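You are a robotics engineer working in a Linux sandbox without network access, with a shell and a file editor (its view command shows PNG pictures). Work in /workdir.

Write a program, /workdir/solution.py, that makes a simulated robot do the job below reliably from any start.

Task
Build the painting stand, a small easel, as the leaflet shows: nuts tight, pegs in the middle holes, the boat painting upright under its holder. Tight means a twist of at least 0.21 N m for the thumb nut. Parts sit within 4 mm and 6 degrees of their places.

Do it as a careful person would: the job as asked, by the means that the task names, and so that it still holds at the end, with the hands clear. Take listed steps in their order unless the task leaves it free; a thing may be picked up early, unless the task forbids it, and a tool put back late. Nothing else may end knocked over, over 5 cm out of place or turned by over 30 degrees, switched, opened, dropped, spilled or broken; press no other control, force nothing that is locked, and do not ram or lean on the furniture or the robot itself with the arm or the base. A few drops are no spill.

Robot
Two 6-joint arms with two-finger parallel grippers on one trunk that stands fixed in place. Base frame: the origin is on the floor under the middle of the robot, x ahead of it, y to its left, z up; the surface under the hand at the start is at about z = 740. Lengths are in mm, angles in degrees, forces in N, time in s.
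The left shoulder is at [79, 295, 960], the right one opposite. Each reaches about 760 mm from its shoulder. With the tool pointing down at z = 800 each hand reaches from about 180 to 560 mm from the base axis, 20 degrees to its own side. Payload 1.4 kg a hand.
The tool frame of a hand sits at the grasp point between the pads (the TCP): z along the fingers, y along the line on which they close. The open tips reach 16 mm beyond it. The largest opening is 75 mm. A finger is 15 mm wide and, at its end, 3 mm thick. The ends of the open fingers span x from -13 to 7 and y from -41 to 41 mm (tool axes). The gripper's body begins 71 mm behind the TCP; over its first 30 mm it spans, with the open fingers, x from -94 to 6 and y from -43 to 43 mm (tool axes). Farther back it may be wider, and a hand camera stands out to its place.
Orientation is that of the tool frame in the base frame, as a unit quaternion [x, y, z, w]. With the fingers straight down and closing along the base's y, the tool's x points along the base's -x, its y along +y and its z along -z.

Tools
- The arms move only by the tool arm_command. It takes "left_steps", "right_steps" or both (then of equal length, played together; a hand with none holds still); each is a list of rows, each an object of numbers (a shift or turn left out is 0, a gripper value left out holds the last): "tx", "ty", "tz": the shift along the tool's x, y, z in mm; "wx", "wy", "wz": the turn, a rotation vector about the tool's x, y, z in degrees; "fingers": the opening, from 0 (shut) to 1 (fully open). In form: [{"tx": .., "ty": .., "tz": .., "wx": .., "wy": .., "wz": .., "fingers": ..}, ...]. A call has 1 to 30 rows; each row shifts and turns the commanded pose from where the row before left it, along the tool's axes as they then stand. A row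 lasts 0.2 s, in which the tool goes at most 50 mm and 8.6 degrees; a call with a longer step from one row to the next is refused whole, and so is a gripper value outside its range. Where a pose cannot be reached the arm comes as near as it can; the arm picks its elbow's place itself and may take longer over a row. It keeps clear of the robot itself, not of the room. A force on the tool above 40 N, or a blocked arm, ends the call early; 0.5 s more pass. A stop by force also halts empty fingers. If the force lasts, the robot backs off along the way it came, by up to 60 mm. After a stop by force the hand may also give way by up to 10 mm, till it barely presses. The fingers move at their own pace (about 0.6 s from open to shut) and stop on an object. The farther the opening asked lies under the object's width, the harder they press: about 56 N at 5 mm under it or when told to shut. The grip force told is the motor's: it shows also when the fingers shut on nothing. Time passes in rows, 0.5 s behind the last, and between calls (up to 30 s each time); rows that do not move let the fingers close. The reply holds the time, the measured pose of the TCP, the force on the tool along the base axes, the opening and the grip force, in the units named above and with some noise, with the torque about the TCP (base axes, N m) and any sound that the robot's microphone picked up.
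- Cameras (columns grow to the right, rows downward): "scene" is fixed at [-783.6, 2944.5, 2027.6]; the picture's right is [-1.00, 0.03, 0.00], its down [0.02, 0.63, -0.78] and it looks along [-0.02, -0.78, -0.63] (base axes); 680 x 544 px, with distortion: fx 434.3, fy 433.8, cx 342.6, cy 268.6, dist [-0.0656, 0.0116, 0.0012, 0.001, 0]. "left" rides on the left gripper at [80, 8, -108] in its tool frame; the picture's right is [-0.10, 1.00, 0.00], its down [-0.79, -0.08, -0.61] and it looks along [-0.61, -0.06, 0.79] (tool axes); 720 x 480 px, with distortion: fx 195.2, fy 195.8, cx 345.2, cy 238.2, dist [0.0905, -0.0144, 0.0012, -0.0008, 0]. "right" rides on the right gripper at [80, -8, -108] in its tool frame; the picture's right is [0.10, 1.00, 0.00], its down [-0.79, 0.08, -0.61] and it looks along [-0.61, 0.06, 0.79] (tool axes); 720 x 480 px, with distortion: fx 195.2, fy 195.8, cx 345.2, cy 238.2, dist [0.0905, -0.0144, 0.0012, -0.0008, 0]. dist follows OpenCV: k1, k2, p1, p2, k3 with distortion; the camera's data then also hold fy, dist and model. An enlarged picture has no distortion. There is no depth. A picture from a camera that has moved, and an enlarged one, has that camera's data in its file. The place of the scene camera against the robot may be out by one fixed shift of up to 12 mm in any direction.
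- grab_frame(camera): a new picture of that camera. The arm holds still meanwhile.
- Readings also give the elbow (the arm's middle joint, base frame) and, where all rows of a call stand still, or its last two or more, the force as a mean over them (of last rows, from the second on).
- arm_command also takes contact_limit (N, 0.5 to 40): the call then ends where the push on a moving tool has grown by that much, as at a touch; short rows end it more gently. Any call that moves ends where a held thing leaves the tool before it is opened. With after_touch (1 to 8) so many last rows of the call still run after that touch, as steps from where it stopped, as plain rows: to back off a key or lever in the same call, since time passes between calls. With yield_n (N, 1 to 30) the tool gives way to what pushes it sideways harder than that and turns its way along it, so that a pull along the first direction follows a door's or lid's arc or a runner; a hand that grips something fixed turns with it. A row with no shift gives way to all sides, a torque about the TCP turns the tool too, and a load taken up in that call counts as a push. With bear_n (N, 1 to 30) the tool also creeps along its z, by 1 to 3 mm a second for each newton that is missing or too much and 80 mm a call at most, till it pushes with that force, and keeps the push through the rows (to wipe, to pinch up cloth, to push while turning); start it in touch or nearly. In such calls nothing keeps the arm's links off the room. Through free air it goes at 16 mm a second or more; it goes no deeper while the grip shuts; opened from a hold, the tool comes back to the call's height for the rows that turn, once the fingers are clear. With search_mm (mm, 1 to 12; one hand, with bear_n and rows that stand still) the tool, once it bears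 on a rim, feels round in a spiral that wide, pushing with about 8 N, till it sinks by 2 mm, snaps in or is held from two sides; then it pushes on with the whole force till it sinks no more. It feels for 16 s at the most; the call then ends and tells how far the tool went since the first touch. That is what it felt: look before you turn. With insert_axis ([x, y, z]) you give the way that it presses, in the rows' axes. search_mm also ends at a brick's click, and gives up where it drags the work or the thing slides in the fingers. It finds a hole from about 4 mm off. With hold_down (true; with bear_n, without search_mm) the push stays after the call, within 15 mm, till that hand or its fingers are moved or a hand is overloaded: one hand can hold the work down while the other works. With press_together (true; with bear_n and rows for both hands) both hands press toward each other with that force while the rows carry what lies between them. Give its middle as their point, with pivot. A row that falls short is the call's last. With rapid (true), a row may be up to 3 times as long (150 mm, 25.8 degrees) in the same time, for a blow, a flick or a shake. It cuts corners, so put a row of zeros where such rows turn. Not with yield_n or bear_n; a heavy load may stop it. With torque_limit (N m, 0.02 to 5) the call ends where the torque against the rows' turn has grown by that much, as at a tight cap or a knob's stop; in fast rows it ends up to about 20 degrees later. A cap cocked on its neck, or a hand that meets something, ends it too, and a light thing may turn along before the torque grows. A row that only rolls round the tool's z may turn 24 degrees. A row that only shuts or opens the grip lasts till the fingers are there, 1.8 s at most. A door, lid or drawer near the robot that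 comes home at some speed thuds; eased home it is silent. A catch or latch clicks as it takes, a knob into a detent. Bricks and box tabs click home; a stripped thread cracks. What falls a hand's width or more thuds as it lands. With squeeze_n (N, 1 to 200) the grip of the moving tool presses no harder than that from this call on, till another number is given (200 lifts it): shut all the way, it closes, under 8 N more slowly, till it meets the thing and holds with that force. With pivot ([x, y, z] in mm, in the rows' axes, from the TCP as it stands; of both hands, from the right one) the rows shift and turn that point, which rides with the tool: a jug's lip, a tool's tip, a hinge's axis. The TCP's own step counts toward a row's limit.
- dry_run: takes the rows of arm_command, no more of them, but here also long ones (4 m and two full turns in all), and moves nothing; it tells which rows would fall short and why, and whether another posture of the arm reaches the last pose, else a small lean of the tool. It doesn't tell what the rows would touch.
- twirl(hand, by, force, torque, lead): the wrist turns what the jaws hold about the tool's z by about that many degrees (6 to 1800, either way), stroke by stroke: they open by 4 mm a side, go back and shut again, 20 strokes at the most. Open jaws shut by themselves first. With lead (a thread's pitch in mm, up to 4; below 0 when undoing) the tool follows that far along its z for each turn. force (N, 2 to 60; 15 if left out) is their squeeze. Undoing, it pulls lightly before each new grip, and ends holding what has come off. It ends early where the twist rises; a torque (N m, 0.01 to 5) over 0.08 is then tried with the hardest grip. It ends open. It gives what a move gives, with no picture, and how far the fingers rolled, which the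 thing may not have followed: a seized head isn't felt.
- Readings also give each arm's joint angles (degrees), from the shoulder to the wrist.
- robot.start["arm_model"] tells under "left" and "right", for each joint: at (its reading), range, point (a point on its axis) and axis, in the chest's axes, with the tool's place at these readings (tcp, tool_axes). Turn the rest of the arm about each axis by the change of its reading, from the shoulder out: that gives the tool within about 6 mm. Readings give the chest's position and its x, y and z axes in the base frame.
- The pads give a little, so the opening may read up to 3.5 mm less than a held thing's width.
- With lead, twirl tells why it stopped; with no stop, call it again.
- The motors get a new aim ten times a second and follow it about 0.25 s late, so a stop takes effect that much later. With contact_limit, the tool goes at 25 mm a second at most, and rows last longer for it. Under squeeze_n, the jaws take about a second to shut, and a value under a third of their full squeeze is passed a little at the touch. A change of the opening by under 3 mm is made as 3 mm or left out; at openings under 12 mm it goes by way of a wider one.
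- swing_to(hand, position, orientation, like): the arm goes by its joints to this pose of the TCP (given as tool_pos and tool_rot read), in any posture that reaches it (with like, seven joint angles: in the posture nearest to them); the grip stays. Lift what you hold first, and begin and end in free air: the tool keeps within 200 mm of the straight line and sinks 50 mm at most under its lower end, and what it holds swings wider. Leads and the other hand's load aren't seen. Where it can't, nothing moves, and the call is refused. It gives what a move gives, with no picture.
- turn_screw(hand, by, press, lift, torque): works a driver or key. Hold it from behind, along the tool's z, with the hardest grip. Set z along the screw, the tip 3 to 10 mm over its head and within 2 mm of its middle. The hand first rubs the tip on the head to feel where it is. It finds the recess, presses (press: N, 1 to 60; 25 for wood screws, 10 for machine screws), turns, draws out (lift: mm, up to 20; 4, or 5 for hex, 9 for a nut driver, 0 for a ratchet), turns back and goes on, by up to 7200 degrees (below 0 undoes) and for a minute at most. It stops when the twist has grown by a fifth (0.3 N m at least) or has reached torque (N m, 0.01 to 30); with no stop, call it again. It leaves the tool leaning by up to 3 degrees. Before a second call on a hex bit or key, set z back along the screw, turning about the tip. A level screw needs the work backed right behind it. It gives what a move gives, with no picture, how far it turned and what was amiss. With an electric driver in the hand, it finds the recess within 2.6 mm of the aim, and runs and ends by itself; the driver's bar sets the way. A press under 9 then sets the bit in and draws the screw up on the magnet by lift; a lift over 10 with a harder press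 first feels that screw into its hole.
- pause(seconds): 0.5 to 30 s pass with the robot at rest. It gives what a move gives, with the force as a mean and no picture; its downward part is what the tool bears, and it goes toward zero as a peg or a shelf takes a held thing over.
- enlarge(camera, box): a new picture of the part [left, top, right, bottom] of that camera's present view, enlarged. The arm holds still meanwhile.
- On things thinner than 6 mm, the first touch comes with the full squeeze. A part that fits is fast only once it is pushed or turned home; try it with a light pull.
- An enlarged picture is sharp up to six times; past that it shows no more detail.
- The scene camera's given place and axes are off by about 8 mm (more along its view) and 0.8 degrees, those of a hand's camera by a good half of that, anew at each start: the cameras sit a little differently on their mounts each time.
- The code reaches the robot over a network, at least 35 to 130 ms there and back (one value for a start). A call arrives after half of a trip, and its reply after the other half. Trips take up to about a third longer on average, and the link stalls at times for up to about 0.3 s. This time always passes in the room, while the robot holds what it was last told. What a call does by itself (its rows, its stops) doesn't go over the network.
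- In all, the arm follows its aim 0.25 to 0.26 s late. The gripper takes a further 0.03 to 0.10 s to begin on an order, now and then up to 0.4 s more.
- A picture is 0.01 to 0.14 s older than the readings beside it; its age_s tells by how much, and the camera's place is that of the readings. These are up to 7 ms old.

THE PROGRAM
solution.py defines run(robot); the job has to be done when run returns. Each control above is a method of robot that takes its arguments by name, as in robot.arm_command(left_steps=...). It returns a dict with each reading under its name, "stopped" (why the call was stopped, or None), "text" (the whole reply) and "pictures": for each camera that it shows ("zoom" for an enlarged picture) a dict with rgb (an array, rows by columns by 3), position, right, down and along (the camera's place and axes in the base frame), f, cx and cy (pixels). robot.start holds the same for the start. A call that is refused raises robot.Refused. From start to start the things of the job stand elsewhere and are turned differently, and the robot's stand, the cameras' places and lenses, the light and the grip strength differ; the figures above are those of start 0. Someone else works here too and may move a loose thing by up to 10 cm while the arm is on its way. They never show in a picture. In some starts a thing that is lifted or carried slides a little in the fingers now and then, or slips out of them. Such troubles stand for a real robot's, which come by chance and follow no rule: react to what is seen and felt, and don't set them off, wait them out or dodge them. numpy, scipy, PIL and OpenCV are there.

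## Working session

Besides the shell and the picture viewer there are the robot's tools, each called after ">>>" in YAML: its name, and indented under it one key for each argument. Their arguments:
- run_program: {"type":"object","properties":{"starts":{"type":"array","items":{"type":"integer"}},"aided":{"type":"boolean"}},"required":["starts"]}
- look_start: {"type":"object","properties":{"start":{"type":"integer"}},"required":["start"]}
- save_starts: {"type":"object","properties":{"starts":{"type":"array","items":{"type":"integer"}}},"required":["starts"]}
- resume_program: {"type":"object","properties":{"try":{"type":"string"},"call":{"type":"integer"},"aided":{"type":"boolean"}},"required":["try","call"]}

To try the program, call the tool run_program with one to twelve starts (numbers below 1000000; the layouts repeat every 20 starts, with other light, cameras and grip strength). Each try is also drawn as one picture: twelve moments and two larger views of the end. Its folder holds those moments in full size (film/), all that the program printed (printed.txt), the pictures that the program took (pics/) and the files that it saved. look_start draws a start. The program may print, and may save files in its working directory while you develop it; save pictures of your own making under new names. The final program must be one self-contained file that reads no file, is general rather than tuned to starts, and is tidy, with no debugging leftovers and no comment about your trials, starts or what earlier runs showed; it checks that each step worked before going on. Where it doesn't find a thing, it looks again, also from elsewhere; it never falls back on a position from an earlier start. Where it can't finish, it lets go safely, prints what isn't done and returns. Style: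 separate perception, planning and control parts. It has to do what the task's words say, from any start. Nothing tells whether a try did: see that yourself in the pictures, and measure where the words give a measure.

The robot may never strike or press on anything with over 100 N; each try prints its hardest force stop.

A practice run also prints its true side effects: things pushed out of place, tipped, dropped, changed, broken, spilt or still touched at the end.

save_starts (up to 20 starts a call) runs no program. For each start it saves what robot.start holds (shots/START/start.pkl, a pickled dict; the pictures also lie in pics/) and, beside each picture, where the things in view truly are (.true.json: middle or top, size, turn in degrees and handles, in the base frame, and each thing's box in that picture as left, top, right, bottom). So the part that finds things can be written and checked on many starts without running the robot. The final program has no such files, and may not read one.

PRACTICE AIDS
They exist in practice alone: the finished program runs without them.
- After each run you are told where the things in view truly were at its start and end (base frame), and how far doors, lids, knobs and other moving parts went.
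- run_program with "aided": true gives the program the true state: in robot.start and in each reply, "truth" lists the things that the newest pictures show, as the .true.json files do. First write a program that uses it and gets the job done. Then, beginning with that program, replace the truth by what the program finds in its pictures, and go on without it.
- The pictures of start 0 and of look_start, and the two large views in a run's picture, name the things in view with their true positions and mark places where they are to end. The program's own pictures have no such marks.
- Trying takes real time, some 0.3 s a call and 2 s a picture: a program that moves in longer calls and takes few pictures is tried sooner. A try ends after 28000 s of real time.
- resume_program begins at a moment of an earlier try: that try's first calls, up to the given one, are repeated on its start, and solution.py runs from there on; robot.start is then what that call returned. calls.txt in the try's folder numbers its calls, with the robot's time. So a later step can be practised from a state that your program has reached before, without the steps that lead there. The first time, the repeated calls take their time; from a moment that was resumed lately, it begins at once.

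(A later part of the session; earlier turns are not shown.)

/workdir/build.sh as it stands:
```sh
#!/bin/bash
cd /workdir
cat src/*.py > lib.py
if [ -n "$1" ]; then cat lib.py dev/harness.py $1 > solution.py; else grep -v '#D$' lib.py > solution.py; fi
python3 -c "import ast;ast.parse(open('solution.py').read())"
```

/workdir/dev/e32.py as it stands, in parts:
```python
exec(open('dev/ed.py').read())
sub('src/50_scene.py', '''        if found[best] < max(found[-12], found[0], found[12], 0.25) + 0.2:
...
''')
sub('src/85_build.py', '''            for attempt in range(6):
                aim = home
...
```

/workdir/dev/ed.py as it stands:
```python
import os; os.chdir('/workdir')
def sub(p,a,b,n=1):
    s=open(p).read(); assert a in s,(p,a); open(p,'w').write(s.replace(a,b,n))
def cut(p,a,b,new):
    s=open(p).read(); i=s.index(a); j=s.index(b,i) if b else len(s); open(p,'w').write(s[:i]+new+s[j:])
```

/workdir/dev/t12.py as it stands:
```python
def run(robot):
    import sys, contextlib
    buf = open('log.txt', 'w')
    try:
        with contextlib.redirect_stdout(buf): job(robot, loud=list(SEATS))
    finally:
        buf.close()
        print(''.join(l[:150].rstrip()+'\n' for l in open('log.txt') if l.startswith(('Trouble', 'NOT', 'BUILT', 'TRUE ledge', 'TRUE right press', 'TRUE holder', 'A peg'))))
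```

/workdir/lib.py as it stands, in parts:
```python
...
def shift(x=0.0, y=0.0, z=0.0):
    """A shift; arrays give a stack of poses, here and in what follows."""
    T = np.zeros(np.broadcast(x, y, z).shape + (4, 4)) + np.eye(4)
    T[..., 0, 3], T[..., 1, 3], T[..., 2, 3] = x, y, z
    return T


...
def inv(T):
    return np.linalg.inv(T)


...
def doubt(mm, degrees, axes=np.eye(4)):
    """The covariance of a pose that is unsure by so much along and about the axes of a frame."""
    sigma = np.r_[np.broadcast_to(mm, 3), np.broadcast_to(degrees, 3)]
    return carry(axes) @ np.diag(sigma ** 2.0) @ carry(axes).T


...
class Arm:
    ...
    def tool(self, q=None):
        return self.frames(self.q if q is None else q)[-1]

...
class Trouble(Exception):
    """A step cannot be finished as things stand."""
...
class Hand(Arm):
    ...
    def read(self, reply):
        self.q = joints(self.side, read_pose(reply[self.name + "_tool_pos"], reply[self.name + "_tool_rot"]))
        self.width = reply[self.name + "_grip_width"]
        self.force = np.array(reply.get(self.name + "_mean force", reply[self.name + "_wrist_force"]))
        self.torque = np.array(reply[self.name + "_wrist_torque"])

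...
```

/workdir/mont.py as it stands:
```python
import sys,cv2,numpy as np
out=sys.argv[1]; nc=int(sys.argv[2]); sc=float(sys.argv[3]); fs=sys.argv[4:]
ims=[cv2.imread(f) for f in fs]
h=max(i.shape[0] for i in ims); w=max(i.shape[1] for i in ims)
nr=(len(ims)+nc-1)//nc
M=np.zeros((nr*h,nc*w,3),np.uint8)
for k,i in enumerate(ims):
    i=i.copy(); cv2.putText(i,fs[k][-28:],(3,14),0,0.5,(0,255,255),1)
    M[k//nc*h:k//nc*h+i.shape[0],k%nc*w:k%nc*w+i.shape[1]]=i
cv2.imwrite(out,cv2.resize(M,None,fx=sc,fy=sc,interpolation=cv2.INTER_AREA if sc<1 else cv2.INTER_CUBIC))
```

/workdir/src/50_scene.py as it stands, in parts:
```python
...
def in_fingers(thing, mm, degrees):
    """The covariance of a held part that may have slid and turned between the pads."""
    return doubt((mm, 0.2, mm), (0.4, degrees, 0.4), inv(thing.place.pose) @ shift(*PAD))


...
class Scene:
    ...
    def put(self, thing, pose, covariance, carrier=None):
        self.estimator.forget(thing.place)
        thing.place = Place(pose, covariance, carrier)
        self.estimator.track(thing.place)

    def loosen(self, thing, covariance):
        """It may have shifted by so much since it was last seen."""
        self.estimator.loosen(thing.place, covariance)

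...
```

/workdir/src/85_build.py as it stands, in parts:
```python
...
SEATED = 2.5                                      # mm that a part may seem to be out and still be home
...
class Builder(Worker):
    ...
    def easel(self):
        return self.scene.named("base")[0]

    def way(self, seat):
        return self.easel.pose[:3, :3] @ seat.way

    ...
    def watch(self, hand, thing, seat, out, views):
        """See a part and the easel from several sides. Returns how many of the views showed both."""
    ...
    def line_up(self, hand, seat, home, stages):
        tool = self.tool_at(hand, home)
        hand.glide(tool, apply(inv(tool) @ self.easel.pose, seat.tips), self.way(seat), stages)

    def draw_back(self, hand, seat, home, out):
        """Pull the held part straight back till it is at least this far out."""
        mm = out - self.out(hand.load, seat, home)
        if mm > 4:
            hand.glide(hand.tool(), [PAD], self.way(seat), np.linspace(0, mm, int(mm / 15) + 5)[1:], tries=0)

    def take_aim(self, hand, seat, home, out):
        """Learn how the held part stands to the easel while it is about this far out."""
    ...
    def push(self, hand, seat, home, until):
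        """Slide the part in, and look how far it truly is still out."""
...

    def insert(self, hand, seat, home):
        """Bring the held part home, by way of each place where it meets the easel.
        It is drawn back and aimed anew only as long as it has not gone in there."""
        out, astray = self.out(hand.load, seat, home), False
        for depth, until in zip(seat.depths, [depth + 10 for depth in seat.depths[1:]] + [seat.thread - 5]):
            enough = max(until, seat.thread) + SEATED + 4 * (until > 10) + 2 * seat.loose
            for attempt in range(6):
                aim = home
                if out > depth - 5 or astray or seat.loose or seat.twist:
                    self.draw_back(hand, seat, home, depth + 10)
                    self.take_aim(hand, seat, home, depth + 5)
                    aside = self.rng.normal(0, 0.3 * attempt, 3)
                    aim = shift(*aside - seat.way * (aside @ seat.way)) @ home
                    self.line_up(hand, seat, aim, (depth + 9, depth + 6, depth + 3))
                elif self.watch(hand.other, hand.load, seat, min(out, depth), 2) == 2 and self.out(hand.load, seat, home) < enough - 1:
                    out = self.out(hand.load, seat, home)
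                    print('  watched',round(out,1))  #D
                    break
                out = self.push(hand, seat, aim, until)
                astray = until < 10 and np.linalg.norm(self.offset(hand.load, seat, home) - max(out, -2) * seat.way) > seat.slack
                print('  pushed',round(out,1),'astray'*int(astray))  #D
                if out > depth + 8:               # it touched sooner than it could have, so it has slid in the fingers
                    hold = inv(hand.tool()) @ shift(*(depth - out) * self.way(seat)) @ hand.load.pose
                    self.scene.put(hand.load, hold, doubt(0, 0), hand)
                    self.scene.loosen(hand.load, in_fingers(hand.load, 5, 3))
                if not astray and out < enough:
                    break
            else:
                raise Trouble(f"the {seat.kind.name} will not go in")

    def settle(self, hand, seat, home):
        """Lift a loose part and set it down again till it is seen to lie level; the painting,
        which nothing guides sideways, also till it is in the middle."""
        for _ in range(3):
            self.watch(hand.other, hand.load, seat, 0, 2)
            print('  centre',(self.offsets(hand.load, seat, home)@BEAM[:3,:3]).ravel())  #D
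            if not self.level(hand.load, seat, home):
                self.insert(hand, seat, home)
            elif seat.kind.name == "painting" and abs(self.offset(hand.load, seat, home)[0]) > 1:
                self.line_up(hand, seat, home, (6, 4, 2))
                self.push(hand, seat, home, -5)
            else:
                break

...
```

```bash
cd /workdir; cat > dev/e33.py <<'E'
exec(open('dev/ed.py').read())
cut('src/85_build.py', '    def insert(self, hand, seat, home):', '    def settle(self, hand, seat, home):', '''    def astray(self, thing, seat, home):
        """Whether a part has gone beside its seat, or past it."""
        offset = self.offset(thing, seat, home)
        return np.linalg.norm(offset - max(offset @ seat.way, -2) * seat.way) > seat.slack

    def insert(self, hand, seat, home):
        """Bring the held part home, by way of each place where it meets the easel. It is drawn back and aimed
        anew only as long as it has not gone in there; in doubt of that, the other hand has a look too."""
        thing, astray = hand.load, False
        out = self.out(thing, seat, home)
        for depth, until in zip(seat.depths, [depth + 10 for depth in seat.depths[1:]] + [seat.thread - 5]):
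            enough = max(until, seat.thread) + SEATED + 4 * (until > 10) + 2 * seat.loose
            for attempt in range(6):
                aim = home
                if out > depth - 5 or astray or seat.loose or seat.twist:
                    self.draw_back(hand, seat, home, depth + 10)
                    self.take_aim(hand, seat, home, depth + 5)
                    aside = self.rng.normal(0, 0.3 * attempt, 3)
                    aim = shift(*aside - seat.way * (aside @ seat.way)) @ home
                    self.line_up(hand, seat, aim, (depth + 9, depth + 6, depth + 3))
                out = self.push(hand, seat, aim, until)
                print('  pushed',round(out,1),'astray'*int(until < 10 and self.astray(thing, seat, home)))  #D
                amiss = out > enough or (until < 10 and self.astray(thing, seat, home))
                if amiss and out < max(depth - 5, enough + 5) and not seat.twist:
                    self.watch(hand.other, thing, seat, np.clip(out, 0, depth), 2)
                    out = self.out(thing, seat, home)
                    print('  watched',round(out,1),'astray'*int(until < 10 and self.astray(thing, seat, home)))  #D
                astray = until < 10 and self.astray(thing, seat, home)
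                if out > depth + 8:               # it touched sooner than it could have, so it has slid in the fingers
                    self.scene.put(thing, inv(hand.tool()) @ shift(*(depth - out) * self.way(seat)) @ thing.pose, doubt(0, 0), hand)
                    self.scene.loosen(thing, in_fingers(thing, 5, 3))
                if not astray and out < enough:
                    break
            else:
                raise Trouble(f"the {seat.kind.name} will not go in")

''')
E
python3 dev/e33.py; grep -v '^    \[' runs/059_start135/log.txt | cut -c1-165 | awk '/cannot be seen together/{print buf; print; exit} {a[NR%26]=$0; buf=""; for(i=NR-25;i<=NR;i++) if(i>0) buf=buf a[i%26] "\n"}'; grep -n "Trouble\|^CP\|pushed" runs/059_start135/log.txt | head -40 | tr '\n' ';'
```

```text
  s15 l base 0.73/203 [-0.9 -0.  -2.7  0.3  0.2  0.1] upright* 0.64/117 [-0.1 -0.5  0.2  0.1  0.  -0.2] x2 
  s16 r base 0.58/336 [-0.3 -1.4 -0.2 -0.2 -0.2  0.3] upright* 0.56/208 [-3.2  1.9 -4.  -0.5 -1.1  0.4] x8 
  s17 r base 0.58/299 [ 1.1  0.8  0.2  0.1 -0.2 -0.2] upright* 0.20/157 [ 0.7 -0.3 -1.8  0.1 -0.3  0.6] upright* 0.20/155 [-0.1 -0.5 -1.4  0.3  0.   0.3] x1 NO
  s18 r base 0.34/347 [-0.1  0.2  1.6  0.1  0.1 -0.3] upright* 0.44/80 [-1.7 -0.4  1.4  0.3  0.2 -0.5] x5 
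  s19 l upright* 0.60/100 [ 0.4  0.1  0.3 -0.1  0.5 -0. ] x1 
  s20 l base 0.65/234 [-1.   0.  -1.5  0.1  0.1  0. ] upright* 0.58/101 [-0.1 -0.4  0.1 -0.   0.  -0.1] x1 
  pushed 0.9 
  s21 l base 0.73/274 [ 0.2  0.7 -0.3  0.  -0.1  0.1] upright 0.63/116 [ 0.2  0.1  1.6  0.3 -0.2 -0.7] x1 
result upright [ 0.2 -0.   1.9] [ 0.2 -0.1 -0.3]
CP left upright call=134 t=232
[134] take upright left m=8.8 last=False at [337. 304. 761.] z=[  0.   0. -10.] w=24.0 skew=0
  s22 l upright 0.87/181 [-1.8  0.2 -1.3 -0.3 -0.1 -0. ] x1 
  s23 l upright* 0.76/138 [-0.  -0.  -0.2  0.1 -0.1 -0.3] x0 
  width 23.2
  s24 l upright* 0.80/137 [ 0.   0.   0.   0.1  0.  -0.3] x0 
  s25 l upright 0.86/181 [-0.2  0.4 -1.3 -0.1 -0.  -0.1] x0 
[158] take upright left m=7.6 last=True at [322. 369. 760.] z=[ 0. -5. -9.] w=24.0 skew=0
  s26 l upright 0.83/174 [-0.7 -1.   0.7 -0.4 -0.2 -0.2] x1 
  s27 l upright* 0.82/120 [-0.3  0.4  0.4 -0.1  0.5 -0.3] x0 
  width 23.2
  s28 l upright* 0.15/120 [-0.3 -0.7  1.   3.3  0.4 -0.2] upright* 0.26/132 [-0.4 10.8 -2.5 -3.7  1.4 -0.7] x-1 NO
  s29 l base 0.73/200 [ 0.1 -1.3  0.7 -0.4  0.1  0. ] upright* 0.19/121 [-0.9 -0.5  3.2 -1.3 -0.2 -0.1] upright* 0.18/121 [-0.9 -0.7  3.3 -1.1 -0.2 -0.1] x1 NO
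  s30 r base 0.48/507 [-2.4 -0.4  1.9  0.3  0.   0.1] upright* 0.15/197 [ 2.4  4.3 -8.4 -3.1  0.   0.2] upright* 0.13/199 [-3.1 -0.4  2.4  4.8  0.3  0.3] x2 NO
  s31 r base 0.29/443 [-3.2  0.1  0.4 -0.1 -0.1  0. ] base 0.29/444 [-3.6  0.2  0.3 -0.1 -0.1  0. ] upright* 0.10/84 [-0.3 -2.9 -8.8 -2.7 -0.1 -1. ] upright* 0.19/82
  s32 r base 0.52/639 [-0.6  1.3 -0.6 -0.  -0.   0.1] upright* 0.25/121 [ 3.7  3.3 -5.8 -0.8 -0.9  0.1] upright* 0.26/121 [ 1.3  6.4 -9.5 -2.1 -0.4  0.4] x2 NO
  s33 r base 0.46/526 [ 1.6  1.7  0.4  0.1  0.  -0.4] upright* 0.09/188 [ 0.1  1.1  5.7  0.6 -0.4  0. ] upright* 0.15/193 [ 3.   5.  -9.2 -2.1 -0.4  0.1] x8 NO

Trouble: the upright and its place cannot be seen together
2:CP survey call=30 t=58;19:CP base call=72 t=129;25:CP gather call=93 t=166;49:  pushed 0.9 ;52:CP left upright call=134 t=232;69:Trouble: the upright and its place cannot be seen together;97:  pushed 0.8 ;100:CP right upright call=240 t=428;125:  pushed 4.0 ;135:  pushed 5.7 ;146:  pushed 4.4 ;159:  pushed 5.6 ;171:  pushed 4.4 ;181:  pushed 3.3 ;182:Trouble: the rail will not go in;208:  pushed -0.5 ;211:CP rail call=412 t=697;225:  pushed 6.7 ;236:  pushed 14.1 ;246:  pushed 5.1 ;260:CP left nut call=654 t=1106;274:  pushed 5.7 ;286:CP right nut call=824 t=1442;313:  pushed 45.9 ;330:  pushed -0.0 ;333:CP mast call=902 t=1557;351:  pushed 11.8 ;363:  pushed -2.3 ;367:CP left peg call=959 t=1648;384:  pushed 11.8 ;403:  pushed 11.2 astray;418:  pushed -3.4 ;421:CP right peg call=1042 t=1786;442:  pushed -1.7 ;449:CP ledge call=1090 t=1881;453:CP left press call=1108 t=1908;457:CP right press call=1125 t=1929;477:  pushed -1.2 ;493:CP painting call=1195 t=2038;515:  pushed 0.8 ;
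```

```bash
cd /workdir; sed -i "s/'TRUE holder', 'A peg')/'TRUE holder', 'A peg', '  REFUSED', '  BARRED')/" dev/t12.py; ./build.sh dev/t12.py; rm -rf runs/04[1-8]_*; df -h . | tail -1
```

```text
/dev/vda        252G   11G   72G  13% /
```

>>> run_program:
  starts: [139,122,135,124,140,141,142,143]

```text
start 139: the program ran to its end; ended at 4067 s after 3206 calls; force stops 0; side effects: none; picture: runs/063_start139/film.png
truly, at the start (base frame, mm): easel base middle [352.0, 45.0, 775.0], turned -175.0 degrees; easel upright middle [285.0, 331.0, 749.0], turned -3.0 degrees; ledge peg middle [406.0, -136.0, 758.0], turned -98.0 degrees; easel upright middle [339.0, 318.0, 749.0], turned 1.0 degrees; ledge peg middle [397.0, -197.0, 758.0], turned -98.0 degrees; easel mast middle [206.0, 361.0, 746.0], turned 5.0 degrees; cross rail middle [393.0, 340.0, 747.0], turned -86.0 degrees; canvas ledge middle [468.0, 358.0, 755.0], turned 85.0 degrees; canvas holder middle [321.0, -346.0, 751.0], turned 35.0 degrees; boat painting middle [514.0, -240.0, 836.0], turned -128.0 degrees; thumb nut middle [197.0, -152.0, 747.0], turned -93.0 degrees; thumb nut middle [427.0, -404.0, 747.0], turned -77.0 degrees; peg rest middle [397.0, -166.0, 749.0], turned -98.0 degrees; leaflet middle [644.0, 290.0, 873.0], turned -82.0 degrees; slotted rest middle [514.0, -240.0, 755.0], turned -128.0 degrees
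truly, at the end (base frame, mm): 
Trouble: the base is not where it was
Trouble: the nut is not where it was
Trouble: the nut is not where it was
Trouble: the nut does not catch its thread
Trouble: the nut does not catch its thread
Trouble: the nut does not catch its thread
Trouble: the nut does not catch its thread
Trouble: the nut does not catch its thread
Trouble: the nut does not catch its thread
Trouble: the nut does not catch its thread
Trouble: the nut does not catch its thread
Trouble: the nut does not catch its thread
NOT DONE right nut

start 122: the program ran to its end; ended at 1960 s after 1319 calls; force stops 0; side effects: none; picture: runs/063_start122/film.png
truly, at the start (base frame, mm): easel base middle [462.0, 46.0, 775.0], turned -179.0 degrees; easel upright middle [394.0, 341.0, 749.0], turned -1.0 degrees; ledge peg middle [526.0, -182.0, 758.0], turned -87.0 degrees; easel upright middle [450.0, 346.0, 749.0], turned -3.0 degrees; ledge peg middle [530.0, -243.0, 758.0], turned -87.0 degrees; easel mast middle [298.0, 368.0, 746.0], turned 4.0 degrees; cross rail middle [502.0, 365.0, 747.0], turned -92.0 degrees; canvas ledge middle [565.0, 344.0, 755.0], turned -93.0 degrees; canvas holder middle [332.0, -215.0, 751.0], turned -122.0 degrees; boat painting middle [656.0, -262.0, 836.0], turned -90.0 degrees; thumb nut middle [675.0, -31.0, 747.0], turned 89.0 degrees; thumb nut middle [394.0, -343.0, 747.0], turned -104.0 degrees; peg rest middle [524.0, -213.0, 749.0], turned -87.0 degrees
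truly, at the end (base frame, mm): easel base middle [335.0, 3.0, 775.0], turned -94.0 degrees; easel upright middle [341.0, 103.0, 871.0], turned 86.0 degrees; ledge peg middle [307.0, 105.0, 844.0], turned -100.0 degrees; easel upright middle [329.0, -96.0, 871.0], turned 86.0 degrees; ledge peg middle [295.0, -95.0, 844.0], turned -95.0 degrees; easel mast middle [342.0, 3.0, 920.0], turned 86.0 degrees; cross rail middle [347.0, 2.0, 962.0], turned 87.0 degrees; canvas ledge middle [299.0, 6.0, 857.0], turned -93.0 degrees; canvas holder middle [348.0, 2.0, 1042.0], turned -94.0 degrees; boat painting middle [326.0, 3.0, 950.0], turned -93.0 degrees; thumb nut middle [355.0, 102.0, 976.0], turned -52.0 degrees; thumb nut middle [343.0, -97.0, 976.0], turned -169.0 degrees; peg rest middle [524.0, -213.0, 749.0], turned -87.0 degrees
Trouble: the upright is not where it was
Trouble: the right hand cannot reach there
BUILT

start 135: the program ran to its end; ended at 2115 s after 1367 calls; force stops 0; side effects: none; picture: runs/063_start135/film.png
truly, at the start (base frame, mm): easel base middle [352.0, 33.0, 775.0], turned 88.0 degrees; easel upright middle [271.0, 366.0, 749.0], turned 1.0 degrees; ledge peg middle [324.0, -203.0, 758.0], turned -53.0 degrees; easel upright middle [334.0, 305.0, 749.0], turned 3.0 degrees; ledge peg middle [360.0, -252.0, 758.0], turned -53.0 degrees; easel mast middle [214.0, 351.0, 746.0], turned -2.0 degrees; cross rail middle [422.0, 318.0, 747.0], turned 92.0 degrees; canvas ledge middle [521.0, 259.0, 755.0], turned -91.0 degrees; canvas holder middle [389.0, -344.0, 751.0], turned -17.0 degrees; boat painting middle [469.0, -229.0, 836.0], turned -84.0 degrees; thumb nut middle [175.0, -61.0, 747.0],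 turned -11.0 degrees; thumb nut middle [304.0, -324.0, 747.0], turned 98.0 degrees; peg rest middle [339.0, -230.0, 749.0], turned -53.0 degrees; slotted rest middle [469.0, -229.0, 755.0], turned -84.0 degrees
truly, at the end (base frame, mm): easel base middle [319.0, 35.0, 775.0], turned -95.0 degrees; easel upright middle [329.0, 135.0, 871.0], turned 85.0 degrees; ledge peg middle [276.0, -62.0, 844.0], turned -102.0 degrees; easel upright middle [310.0, -64.0, 871.0], turned 84.0 degrees; ledge peg middle [295.0, 138.0, 844.0], turned -100.0 degrees; easel mast middle [326.0, 35.0, 920.0], turned -96.0 degrees; cross rail middle [333.0, 34.0, 962.0], turned 84.0 degrees; canvas ledge middle [285.0, 38.0, 857.0], turned -95.0 degrees; canvas holder middle [333.0, 35.0, 1043.0], turned -96.0 degrees; boat painting middle [311.0, 36.0, 950.0], turned -96.0 degrees; thumb nut middle [324.0, -66.0, 976.0], turned 107.0 degrees; thumb nut middle [344.0, 133.0, 977.0], turned 101.0 degrees; peg rest middle [338.0, -229.0, 749.0], turned -53.0 degrees; slotted rest middle [468.0, -229.0, 755.0], turned -84.0 degrees
Trouble: the base is not where it was
  REFUSED right [ 60.   36.7  54.9  56.1 102.3  26.5] [ 66.  -34.  132.6  33.9 129.6 -11.3] out of reach, approached as far as the arm can: row 4 (row
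  REFUSED right [ 60.8  38.4  51.4  60.3 105.1  31.4] [ 66.  -34.  132.6  33.9 129.6 -11.2] out of reach, approached as far as the arm can: row 2 (row
  REFUSED right [ 60.8  38.3  51.5  60.1 105.   31.5] [ 66.  -34.  132.6  33.9 129.6 -11.2] out of reach, approached as far as the arm can: row 1 (row
  BARRED left [ 66.  -34.  132.6  33.9 129.6 -11.2] [-22.7   0.7  99.4  79.9  90.  -14.7] [ 60.9  38.7  51.2  60.6 104.9  31.5] left hand would fall s
Trouble: the left hand cannot get clear
  BARRED left [ 66.1 -34.9 132.6  31.5 130.1 -10.9] [-22.7   0.7  99.4  79.9  90.  -14.7] [ 61.   42.2  37.9  73.  105.2  30.9] left hand would fall s
Trouble: the left hand cannot get clear
Trouble: the nut does not sit in its place
BUILT

start 124: the program ran to its end; ended at 1643 s after 1041 calls; force stops 0; side effects: none; picture: runs/063_start124/film.png
truly, at the start (base frame, mm): easel base middle [406.0, 44.0, 775.0], turned 98.0 degrees; easel upright middle [278.0, 350.0, 749.0], turned 1.0 degrees; ledge peg middle [298.0, -162.0, 758.0], turned -87.0 degrees; easel upright middle [323.0, 343.0, 749.0], turned 2.0 degrees; ledge peg middle [301.0, -223.0, 758.0], turned -87.0 degrees; easel mast middle [204.0, 387.0, 746.0], turned 3.0 degrees; cross rail middle [375.0, 340.0, 747.0], turned -92.0 degrees; canvas ledge middle [460.0, 343.0, 755.0], turned -93.0 degrees; canvas holder middle [256.0, -371.0, 751.0], turned 89.0 degrees; boat painting middle [498.0, -240.0, 836.0], turned -101.0 degrees; thumb nut middle [218.0, 152.0, 747.0], turned -11.0 degrees; thumb nut middle [401.0, -287.0, 747.0], turned -65.0 degrees; peg rest middle [295.0, -192.0, 749.0], turned -87.0 degrees; slotted rest middle [498.0, -240.0, 755.0], turned -101.0 degrees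; leaflet middle [690.0, 331.0, 873.0], turned -81.0 degrees
truly, at the end (base frame, mm): easel base middle [345.0, 46.0, 775.0], turned -103.0 degrees; easel upright middle [322.0, -51.0, 871.0], turned 77.0 degrees; ledge peg middle [335.0, 151.0, 844.0], turned -90.0 degrees; easel upright middle [368.0, 144.0, 871.0], turned 77.0 degrees; ledge peg middle [290.0, -42.0, 844.0], turned -116.0 degrees; easel mast middle [353.0, 45.0, 920.0], turned -103.0 degrees; cross rail middle [358.0, 44.0, 962.0], turned -103.0 degrees; canvas ledge middle [312.0, 55.0, 857.0], turned -103.0 degrees; canvas holder middle [360.0, 44.0, 1042.0], turned -104.0 degrees; boat painting middle [337.0, 50.0, 950.0], turned -104.0 degrees; thumb nut middle [382.0, 141.0, 976.0], turned 38.0 degrees; thumb nut middle [337.0, -54.0, 976.0], turned -58.0 degrees; peg rest middle [295.0, -193.0, 749.0], turned -87.0 degrees; slotted rest middle [497.0, -240.0, 755.0], turned -101.0 degrees
Trouble: the base is not where it was
Trouble: the upright has slipped out of the fingers
BUILT

start 140: the program ran to its end; ended at 1717 s after 1068 calls; force stops 0; side effects: none; picture: runs/063_start140/film.png
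truly, at the start (base frame, mm): easel base middle [449.0, 26.0, 775.0], turned 176.0 degrees; easel upright middle [367.0, 372.0, 749.0], turned -14.0 degrees; ledge peg middle [440.0, -197.0, 758.0], turned -88.0 degrees; easel upright middle [450.0, 296.0, 749.0], turned 4.0 degrees; ledge peg middle [442.0, -258.0, 758.0], turned -88.0 degrees; easel mast middle [298.0, 349.0, 746.0], turned 0.0 degrees; cross rail middle [516.0, 345.0, 747.0], turned -83.0 degrees; canvas ledge middle [589.0, 315.0, 755.0], turned -88.0 degrees; canvas holder middle [311.0, -219.0, 751.0], turned -168.0 degrees; boat painting middle [652.0, -179.0, 836.0], turned -101.0 degrees; thumb nut middle [276.0, -151.0, 747.0], turned -84.0 degrees; thumb nut middle [670.0, -296.0, 747.0], turned -91.0 degrees; peg rest middle [437.0, -227.0, 749.0], turned -88.0 degrees
truly, at the end (base frame, mm): easel base middle [336.0, 28.0, 775.0], turned -98.0 degrees; easel upright middle [349.0, 128.0, 872.0], turned 82.0 degrees; ledge peg middle [314.0, 132.0, 844.0], turned -103.0 degrees; easel upright middle [323.0, -71.0, 871.0], turned 82.0 degrees; ledge peg middle [288.0, -66.0, 843.0], turned -103.0 degrees; easel mast middle [343.0, 27.0, 920.0], turned 82.0 degrees; cross rail middle [349.0, 26.0, 962.0], turned -98.0 degrees; canvas ledge middle [299.0, 34.0, 856.0], turned -97.0 degrees; canvas holder middle [349.0, 27.0, 1042.0], turned -98.0 degrees; boat painting middle [327.0, 30.0, 950.0], turned -98.0 degrees; thumb nut middle [363.0, 125.0, 976.0], turned -63.0 degrees; thumb nut middle [337.0, -73.0, 976.0], turned -88.0 degrees; peg rest middle [436.0, -228.0, 749.0], turned -88.0 degrees
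Trouble: the painting does not sit in its place
BUILT

start 141: the program ran to its end; ended at 3498 s after 1741 calls; force stops 0; side effects: none; picture: runs/063_start141/film.png
truly, at the start (base frame, mm): easel base middle [445.0, -19.0, 775.0], turned 176.0 degrees; easel upright middle [275.0, 339.0, 749.0], turned 10.0 degrees; ledge peg middle [263.0, -185.0, 758.0], turned -95.0 degrees; easel upright middle [349.0, 294.0, 749.0], turned -4.0 degrees; ledge peg middle [258.0, -246.0, 758.0], turned -95.0 degrees; easel mast middle [200.0, 354.0, 746.0], turned 4.0 degrees; cross rail middle [412.0, 327.0, 747.0], turned -90.0 degrees; canvas ledge middle [473.0, 302.0, 755.0], turned -94.0 degrees; canvas holder middle [370.0, -428.0, 751.0], turned -78.0 degrees; boat painting middle [461.0, -310.0, 836.0], turned -74.0 degrees; thumb nut middle [268.0, 69.0, 747.0], turned -123.0 degrees; thumb nut middle [282.0, -301.0, 747.0], turned -21.0 degrees; peg rest middle [256.0, -215.0, 749.0], turned -95.0 degrees; slotted rest middle [461.0, -310.0, 755.0], turned -74.0 degrees
truly, at the end (base frame, mm): easel base middle [337.0, 17.0, 775.0], turned -97.0 degrees; easel upright middle [350.0, 116.0, 871.0], turned 82.0 degrees; ledge peg middle [316.0, 121.0, 844.0], turned -97.0 degrees; easel upright middle [324.0, -82.0, 871.0], turned 82.0 degrees; ledge peg middle [231.0, -244.0, 760.0], turned -92.0 degrees; easel mast middle [345.0, 16.0, 920.0], turned -97.0 degrees; cross rail middle [351.0, 15.0, 962.0], turned -97.0 degrees; canvas ledge middle [473.0, 302.0, 755.0], turned -94.0 degrees; canvas holder middle [370.0, -428.0, 751.0], turned -78.0 degrees; boat painting middle [461.0, -310.0, 836.0], turned -74.0 degrees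; thumb nut middle [365.0, 114.0, 976.0], turned -147.0 degrees; thumb nut middle [339.0, -84.0, 976.0], turned -150.0 degrees; peg rest middle [245.0, -214.0, 749.0], turned -91.0 degrees; slotted rest middle [461.0, -310.0, 755.0], turned -74.0 degrees; leaflet middle [675.0, 372.0, 873.0], turned -74.0 degrees
  REFUSED left [ 47.4  -9.8 152.4 -17.3 124.4  22.4] [ 25.2  39.  117.8 -32.5  31.2  43.6] out of reach, approached as far as the arm can: row 1 (row
Trouble: the nut does not catch its thread
Trouble: the peg is not where it was
Trouble: the peg is not to be found
Trouble: the peg is not to be found
Trouble: the peg is not to be found
Trouble: the peg is not to be found
Trouble: the peg is not to be found
Trouble: the peg is not to be found
Trouble: the peg is not to be found
Trouble: the peg is not to be found
Trouble: the peg is not to be found
NOT DONE right peg

start 142: the program ran to its end; ended at 2097 s after 1465 calls; force stops 0; side effects: none; picture: runs/063_start142/film.png
truly, at the start (base frame, mm): easel base middle [462.0, 46.0, 775.0], turned -179.0 degrees; easel upright middle [394.0, 341.0, 749.0], turned -1.0 degrees; ledge peg middle [526.0, -182.0, 758.0], turned -87.0 degrees; easel upright middle [450.0, 346.0, 749.0], turned -3.0 degrees; ledge peg middle [530.0, -243.0, 758.0], turned -87.0 degrees; easel mast middle [298.0, 368.0, 746.0], turned 4.0 degrees; cross rail middle [502.0, 365.0, 747.0], turned -92.0 degrees; canvas ledge middle [565.0, 344.0, 755.0], turned -93.0 degrees; canvas holder middle [332.0, -215.0, 751.0], turned -122.0 degrees; boat painting middle [656.0, -262.0, 836.0], turned -90.0 degrees; thumb nut middle [675.0, -31.0, 747.0], turned 89.0 degrees; thumb nut middle [394.0, -343.0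, 747.0], turned -104.0 degrees; peg rest middle [524.0, -213.0, 749.0], turned -87.0 degrees
truly, at the end (base frame, mm): easel base middle [317.0, 13.0, 775.0], turned -101.0 degrees; easel upright middle [297.0, -85.0, 871.0], turned 79.0 degrees; ledge peg middle [264.0, -78.0, 844.0], turned -106.0 degrees; easel upright middle [336.0, 111.0, 872.0], turned 79.0 degrees; ledge peg middle [303.0, 118.0, 844.0], turned -106.0 degrees; easel mast middle [324.0, 11.0, 920.0], turned 79.0 degrees; cross rail middle [330.0, 10.0, 962.0], turned -101.0 degrees; canvas ledge middle [284.0, 21.0, 857.0], turned -101.0 degrees; canvas holder middle [330.0, 10.0, 1043.0], turned -102.0 degrees; boat painting middle [309.0, 16.0, 950.0], turned -101.0 degrees; thumb nut middle [312.0, -88.0, 976.0], turned 47.0 degrees; thumb nut middle [350.0, 108.0, 976.0], turned 140.0 degrees; peg rest middle [524.0, -213.0, 749.0], turned -87.0 degrees
Trouble: the upright is not where it was
Trouble: the nut has not stayed on its stud
BUILT

start 143: the program ran to its end; ended at 1598 s after 992 calls; force stops 0; side effects: none; picture: runs/063_start143/film.png
truly, at the start (base frame, mm): easel base middle [413.0, 52.0, 775.0], turned -91.0 degrees; easel upright middle [324.0, 309.0, 749.0], turned -5.0 degrees; ledge peg middle [446.0, -153.0, 758.0], turned -121.0 degrees; easel upright middle [391.0, 345.0, 749.0], turned -5.0 degrees; ledge peg middle [414.0, -205.0, 758.0], turned -121.0 degrees; easel mast middle [242.0, 322.0, 746.0], turned -5.0 degrees; cross rail middle [464.0, 332.0, 747.0], turned -100.0 degrees; canvas ledge middle [555.0, 336.0, 755.0], turned -88.0 degrees; canvas holder middle [328.0, -378.0, 751.0], turned -25.0 degrees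; boat painting middle [564.0, -225.0, 836.0], turned -88.0 degrees; thumb nut middle [277.0, -128.0, 747.0], turned 91.0 degrees; thumb nut middle [487.0, -305.0, 747.0], turned 173.0 degrees; peg rest middle [426.0, -176.0, 749.0], turned -121.0 degrees; slotted rest middle [564.0, -225.0, 755.0], turned -88.0 degrees; leaflet middle [748.0, 302.0, 873.0], turned -78.0 degrees
truly, at the end (base frame, mm): easel base middle [360.0, 42.0, 775.0], turned -98.0 degrees; easel upright middle [345.0, -57.0, 871.0], turned 82.0 degrees; ledge peg middle [311.0, -52.0, 844.0], turned -70.0 degrees; easel upright middle [374.0, 141.0, 871.0], turned 82.0 degrees; ledge peg middle [340.0, 147.0, 844.0], turned -93.0 degrees; easel mast middle [366.0, 41.0, 920.0], turned -98.0 degrees; cross rail middle [372.0, 41.0, 962.0], turned -99.0 degrees; canvas ledge middle [326.0, 48.0, 857.0], turned -98.0 degrees; canvas holder middle [372.0, 40.0, 1043.0], turned -99.0 degrees; boat painting middle [350.0, 44.0, 950.0], turned -99.0 degrees; thumb nut middle [388.0, 139.0, 976.0], turned 115.0 degrees; thumb nut middle [359.0, -59.0, 976.0], turned 132.0 degrees; peg rest middle [427.0, -175.0, 749.0], turned -119.0 degrees; slotted rest middle [576.0, -224.0, 755.0], turned -103.0 degrees
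BUILT
```

```bash
cd /workdir; grep -h "^CP" runs/063_start139/log.txt | tr '\n' ';'; echo; awk '/CP right upright/{f=1} f' runs/063_start139/log.txt | grep -v '^    \[' | grep -v '^  s[0-9]' | cut -c1-130 | head -70; python3 mont.py v/a.png 1 0.55 runs/063_start139/film.png
```

```text
CP survey call=44 t=58;CP base call=75 t=115;CP gather call=76 t=117;CP left upright call=173 t=261;CP right upright call=245 t=362;CP rail call=309 t=467;CP left nut call=534 t=895;
CP right upright call=245 t=362
[245] take rail left m=8.1 last=True at [397. 301. 761.] z=[ 0. -5. -9.] w=24.0 skew=0
  width 23.1
  pushed 6.9 
  watched 1.0 
result rail [ 0.  -0.8  1.2] [ 2.  -0.5  0.2]
CP rail call=309 t=467
[309] take nut left m=6.7 last=False at [ 197. -153.  762.] z=[ -0.   0. -10.] w=28.0 skew=0
Trouble: the nut is not where it was
[324] search nut[ 198. -153.  747.]
[332] take nut right m=6.0 last=False at [ 422. -402.  762.] z=[ -0.   0. -10.] w=28.0 skew=0
  width 26.1
[355] take nut left m=4.6 last=True at [ 283. -215.  762.] z=[ 3. -3. -9.] w=28.0 skew=0
  width 26.7
  pushed 7.5 
   gap 0.44 [-0.   0.3  6.5] 5.5 7
   gap 0.44 [-1.2 -0.2  6.3] 10.3 -2
  [516] stopped: stopped in row 13 (left hand): the torque grew by the amount asked; the commanded pose is now the measured one
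   twists 0.14 [0.0, 0.0, 0.1, 0.11, 0.16, 0.15, 0.21, 0.25, 0.25, 0.27, 0.38]
result nut [ 0.1  0.8 -1.1] [-0.4 -0.1  0.2]
CP left nut call=534 t=895
[534] take nut left m=16.7 last=False at [ 195. -150.  780.] z=[ -0.   0. -10.] w=28.0 skew=0
Trouble: the nut is not where it was
[545] search nut[ 195. -151.  772.]
[553] take nut left m=17.9 last=False at [ 196. -150.  779.] z=[ -2.  -0. -10.] w=28.0 skew=0
  width 26.1
[566] pass_on
[598] take nut right m=4.4 last=True at [ 251. -231.  761.] z=[-1.  4. -9.] w=28.0 skew=0
  width 26.4
  pushed 4.1 
   gap 0.42 [-0.5 -0.1 -4.3] -5.0 2
   gap 0.44 [-0.3 -1.3  0.8] 0.3 -2
  pushed -0.6 
   gap 0.41 [ 0.3  1.6 -4. ] -4.1 -3
   gap 0.44 [-0.8 -1.5 -0.2] 0.4 -2
  pushed 4.1 
   gap 0.42 [-0.5  0.7 -4.2] -5.2 1
   gap 0.44 [-0.6 -1.4  0.7] 0.4 -3
  pushed 4.2 
   gap 0.43 [-0.   0.9 -4.3] -4.8 0
   gap 0.43 [ 0.  -1.4  0.5] 0.3 -3
  pushed -2.7 
   gap 0.43 [ 0.2  1.  -4.3] -4.8 2
   gap 0.43 [ 0.2 -1.3  0.4] 0.3 -3
Trouble: the nut does not catch its thread
[846] put_away
[862] take nut right m=5.3 last=False at [ 394. -258.  760.] z=[  0.  -0. -10.] w=28.0 skew=0
  width 26.4
[886] take nut left m=3.3 last=True at [ 247. -212.  760.] z=[ 1. -5. -9.] w=28.0 skew=0
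  width 26.4
  pushed 3.5 
   gap 0.59 [ 3.5 -0.4 -5.4] -4.9 -4
   gap 0.61 [ 0.9  0.2 -0.1] 1.0 -2
  pushed 3.3 
   gap 0.55 [ 3.2 -1.   1.3] 2.3 0
   gap 0.48 [ 1.4 -0.5  6.2] 8.2 2
  pushed 3.6 
   gap 0.6 [ 1.7  0.9 -4.9] -4.7 -1
   gap 0.55 [ 1.9 -1.5  2. ] 3.5 -3
  pushed 3.8 
   gap 0.58 [ 4.1 -0.3 -5.2] -4.5 -1
   gap 0.57 [-0.  -0.3 -0.1] 1.1 -1
  pushed 3.7 
   gap 0.56 [ 1.8 -0.6 -5.3] -4.6 -1
   gap 0.56 [ 0.3 -0.8  0.4] 1.3 -4
Trouble: the nut does not catch its thread
[1153] put_away
[1170] take nut left m=-0.6 last=True at [354. 423. 761.] z=[ 3. -4. -9.] w=28.0 skew=0
  width 26.4
  pushed 2.6 
```

View /workdir/v/a.png

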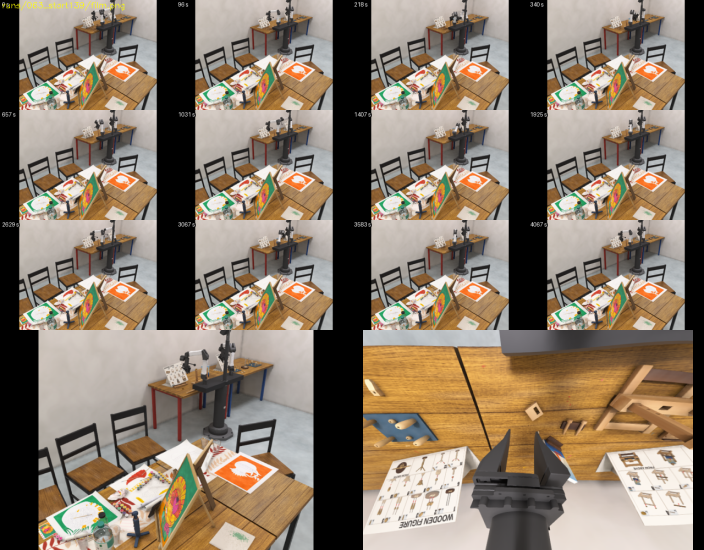

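```bash
cd /workdir; awk '/CP left nut/{f=1} f' runs/063_start139/log.txt | grep -v '^    \[' | cut -c1-150 | head -30; awk '/CP right upright/{f=1} f' runs/063_start139/log.txt | cut -c1-150 | head -32
```

```text
CP left nut call=534 t=895
[534] take nut left m=16.7 last=False at [ 195. -150.  780.] z=[ -0.   0. -10.] w=28.0 skew=0
  s70 l nut 0.08/119 [7.5 1.5 3.5 0.4 0.2 0.7] nut 0.10/117 [-11.9  10.  -13.   -1.2  -0.9  -3.3] x-1 NO
Trouble: the nut is not where it was
  s71 l base 0.55/836 [-0.4 -0.4 -1.1  0.1 -0.   0.2] x1 
[545] search nut[ 195. -151.  772.]
  s72 r nut 0.84/34 [ -0.3  -6.7 -17.7  -0.5   1.7   0.9] x6 
  s73 r nut 0.15/47 [ 1.3 -3.8  6.2  2.4  0.9  0.1] nut 0.48/44 [ 1.  -1.6 16.9 -2.9  0.4 -1. ] x-1 NO
[553] take nut left m=17.9 last=False at [ 196. -150.  779.] z=[ -2.  -0. -10.] w=28.0 skew=0
  s74 l nut 0.32/114 [-0.3 -1.4 18.   1.2  3.   1.9] x47 
  s75 l nut* 0.26/117 [ 1.   0.6  2.8 -1.1 -6.6  0.1] nut* 0.30/112 [-5.5  0.8 11.5  1.3  6.5  0.2] x-1 NO
  width 26.1
[566] pass_on
  s76 l nut* 0.71/94 [-4.   0.7 10.9 -1.  -1.2  0.2] x10 
  s77 r nut* 0.57/67 [-4.  -1.5 -0.2 -1.4 -2.2  0.2] x11 
  s78 r nut* 0.62/83 [-0.8  0.3 -0.4  0.  -1.6  0.3] x4 
  s79 r nut* 0.62/85 [ 0.4  2.1 -1.9  1.  -0.8  0.3] x1 
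  s80 r nut* 0.73/85 [ 0.  -0.2  0.3  1.3 -0.5  0.1] x0 
  s81 r nut 0.75/105 [ 0.3 -5.9 -2.9  0.9 -0.2  1.2] x7 
[598] take nut right m=4.4 last=True at [ 251. -231.  761.] z=[-1.  4. -9.] w=28.0 skew=0
  s82 r nut 0.73/99 [-0.1  1.3 -2.8  0.9  0.1  0.5] x5 
  s83 r nut* 0.74/80 [-0.7  3.7 -1.7  0.9  0.2  0.1] x2 
  width 26.4
  s84 r nut* 0.75/80 [ 0.2 -0.  -0.  -0.4 -0.5  0. ] x0 
  s85 r base 0.56/548 [-0.5  1.3  0.9  0.1  0.2 -0.2] nut* 0.66/78 [-0.  -0.3  0.2  0.1  0.1  0.1] x1 
  s86 r base 0.55/606 [-1.  -0.3 -1.  -0.   0.1  0.1] nut* 0.74/78 [ 0.1  0.2 -0.2 -0.  -0.3  0. ] x1 
  s87 r nut* 0.77/79 [-0.1  0.2 -0.2 -0.1 -0.2  0.1] x0 
  s88 r base 0.58/571 [-0.4 -1.1 -0.3 -0.1 -0.1  0.1] nut* 0.77/76 [-0.   0.1 -0.1  0.1 -0.1  0.1] x0 
  pushed 4.1 
  s89 r base 0.56/530 [ 0.6  0.3  1.5 -0.1  0.1 -0. ] nut* 0.70/79 [ 0.1 -0.3  0.3  0.4  0.1  0. ] x2 
CP right upright call=245 t=362
[245] take rail left m=8.1 last=True at [397. 301. 761.] z=[ 0. -5. -9.] w=24.0 skew=0
  s39 l rail 0.50/133 [ 2.  -0.5 -1.1 -0.  -0.1  0.4] x1 
  s40 l rail* 0.40/86 [ 2.1  0.5  4.2  0.1 -0.7  0. ] x3 
  width 23.1
  s41 l rail* 0.46/83 [-3.   0.1  6.   0.  -4.  -0.1] x4 
  s42 l base 0.63/136 [-0.6  0.5 -0.4 -0.  -0.1 -0.2] rail* 0.46/83 [-0.2  0.   0.6 -0.  -0.5 -0. ] x0 
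  s43 r base 0.56/521 [ 0.5  0.2  2.   0.  -0.1  0.2] rail* 0.19/114 [ 0.2 -0.4  0.3 -0.3  0.1 -0. ] rail* 0.19/114 [ 0.3 -0.4  0.3 -0.3  0.1 -0.1] x1
  s44 r base 0.56/563 [ 2.9  0.9 -0.9  0.1 -0.1  0. ] rail* 0.31/102 [-1.7 -0.7 -7.8 -0.2  3.4  0.5] rail* 0.50/105 [-1.1 -2.7 -9.9 -0.1  4.1  0.6] x1
  s45 r base 0.37/512 [ 1.6  2.7 -1.6  0.2 -0.1 -0.1] rail* 0.26/83 [-2.2 -0.4 -1.4  0.   0.2  0.2] rail* 0.32/85 [-10.5   0.6  -3.9  -0.2   2.6   1.5
  s46 r base 0.55/516 [-0.1  0.4  0.6 -0.1 -0.  -0.1] rail* 0.55/145 [-1.  -2.7 -0.7  0.4  0.4 -0.5] x12 
    [-0.8  0.  21.7] 0 [-0.9 -3.3 -2.5]
    [ 0.7 -0.3 19.7] 0 [0.2 2.7 0.7]
    [ 0.2  0.  16.3] 0 [-0.3  1.3  0.2]
    [-0.4 -0.  14.8] 0 [0.3 1.3 1.1]
    [ 0.4  0.  10.5] 0 [ 0.  -0.1 -0.1]
    [-0.6  0.2  3.1] 0 [-1. -1.  0.]
    [-0.1 -0.4  1.4] 0 [-1.3  0.4  0.5]
    [0.1 1.  0.1] 0 [-0.1  0.7  2.2]
    [ 0.2  0.7 -0.4] 2 [0.5 1.8 5. ]
    [ 0.   1.  -0.9] 4 [-0.1  1.4  6.8]
    [ 0.   0.8 -1.1] 5 [-0.3  2.2  8.6]
  s47 l rail* 0.51/75 [ 1.7  0.8  7.6  0.1 -2.4  0.3] x6 
  s48 l base 0.61/160 [-1.6  1.2 -2.1  0.4 -0.1 -0.2] rail* 0.54/76 [-0.2  0.3  0.5  0.2 -0.4  0.1] x2 
  pushed 6.9 
  s49 r base 0.48/389 [ 1.2 -0.9 -0.  -0.  -0.3  0.4] rail* 0.81/144 [-0.9 -0.3 -7.4 -1.4  2.  -0.2] x30 
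  s50 r base 0.51/409 [ 1.5 -0.8 -0.9  0.   0.2 -0.1] rail* 0.43/117 [ 0.6 -1.3 -1.8 -0.2  0.4  0.4] x17 
  watched 1.0 
  s51 l base 0.63/182 [-1.2  1.4 -3.9  0.  -0.3  0.2] rail 0.33/104 [-0.1 -2.1 -1.6  0.1 -2.1  0.3] rail 0.33/104 [-0.2 -2.1 -1.5  0.1 -2.2  0.3] x5 N
  s52 r base 0.54/460 [ 0.9 -1.3  2.8 -0.1  0.3  0.1] rail 0.52/190 [-0.1  1.7  0.7  2.4 -0.5  1.7] x4 
result rail [ 0.  -0.8  1.2] [ 2.  -0.5  0.2]
CP rail call=309 t=467
```

```bash
cd /workdir; R=runs/063_start139; python3 mont.py v/a.png 3 0.6 $R/s52.jpg $R/s85.jpg $R/s88.jpg $R/s89.jpg $R/s90.jpg $R/s74.jpg; ls $R/film | head -20; grep -c . $R/calls.txt
```

```text
00_0s.png
01_96s.png
02_218s.png
03_340s.png
04_657s.png
05_1031s.png
06_1407s.png
07_1925s.png
08_2629s.png
09_3067s.png
10_3583s.png
11_4067s.png
3206
```

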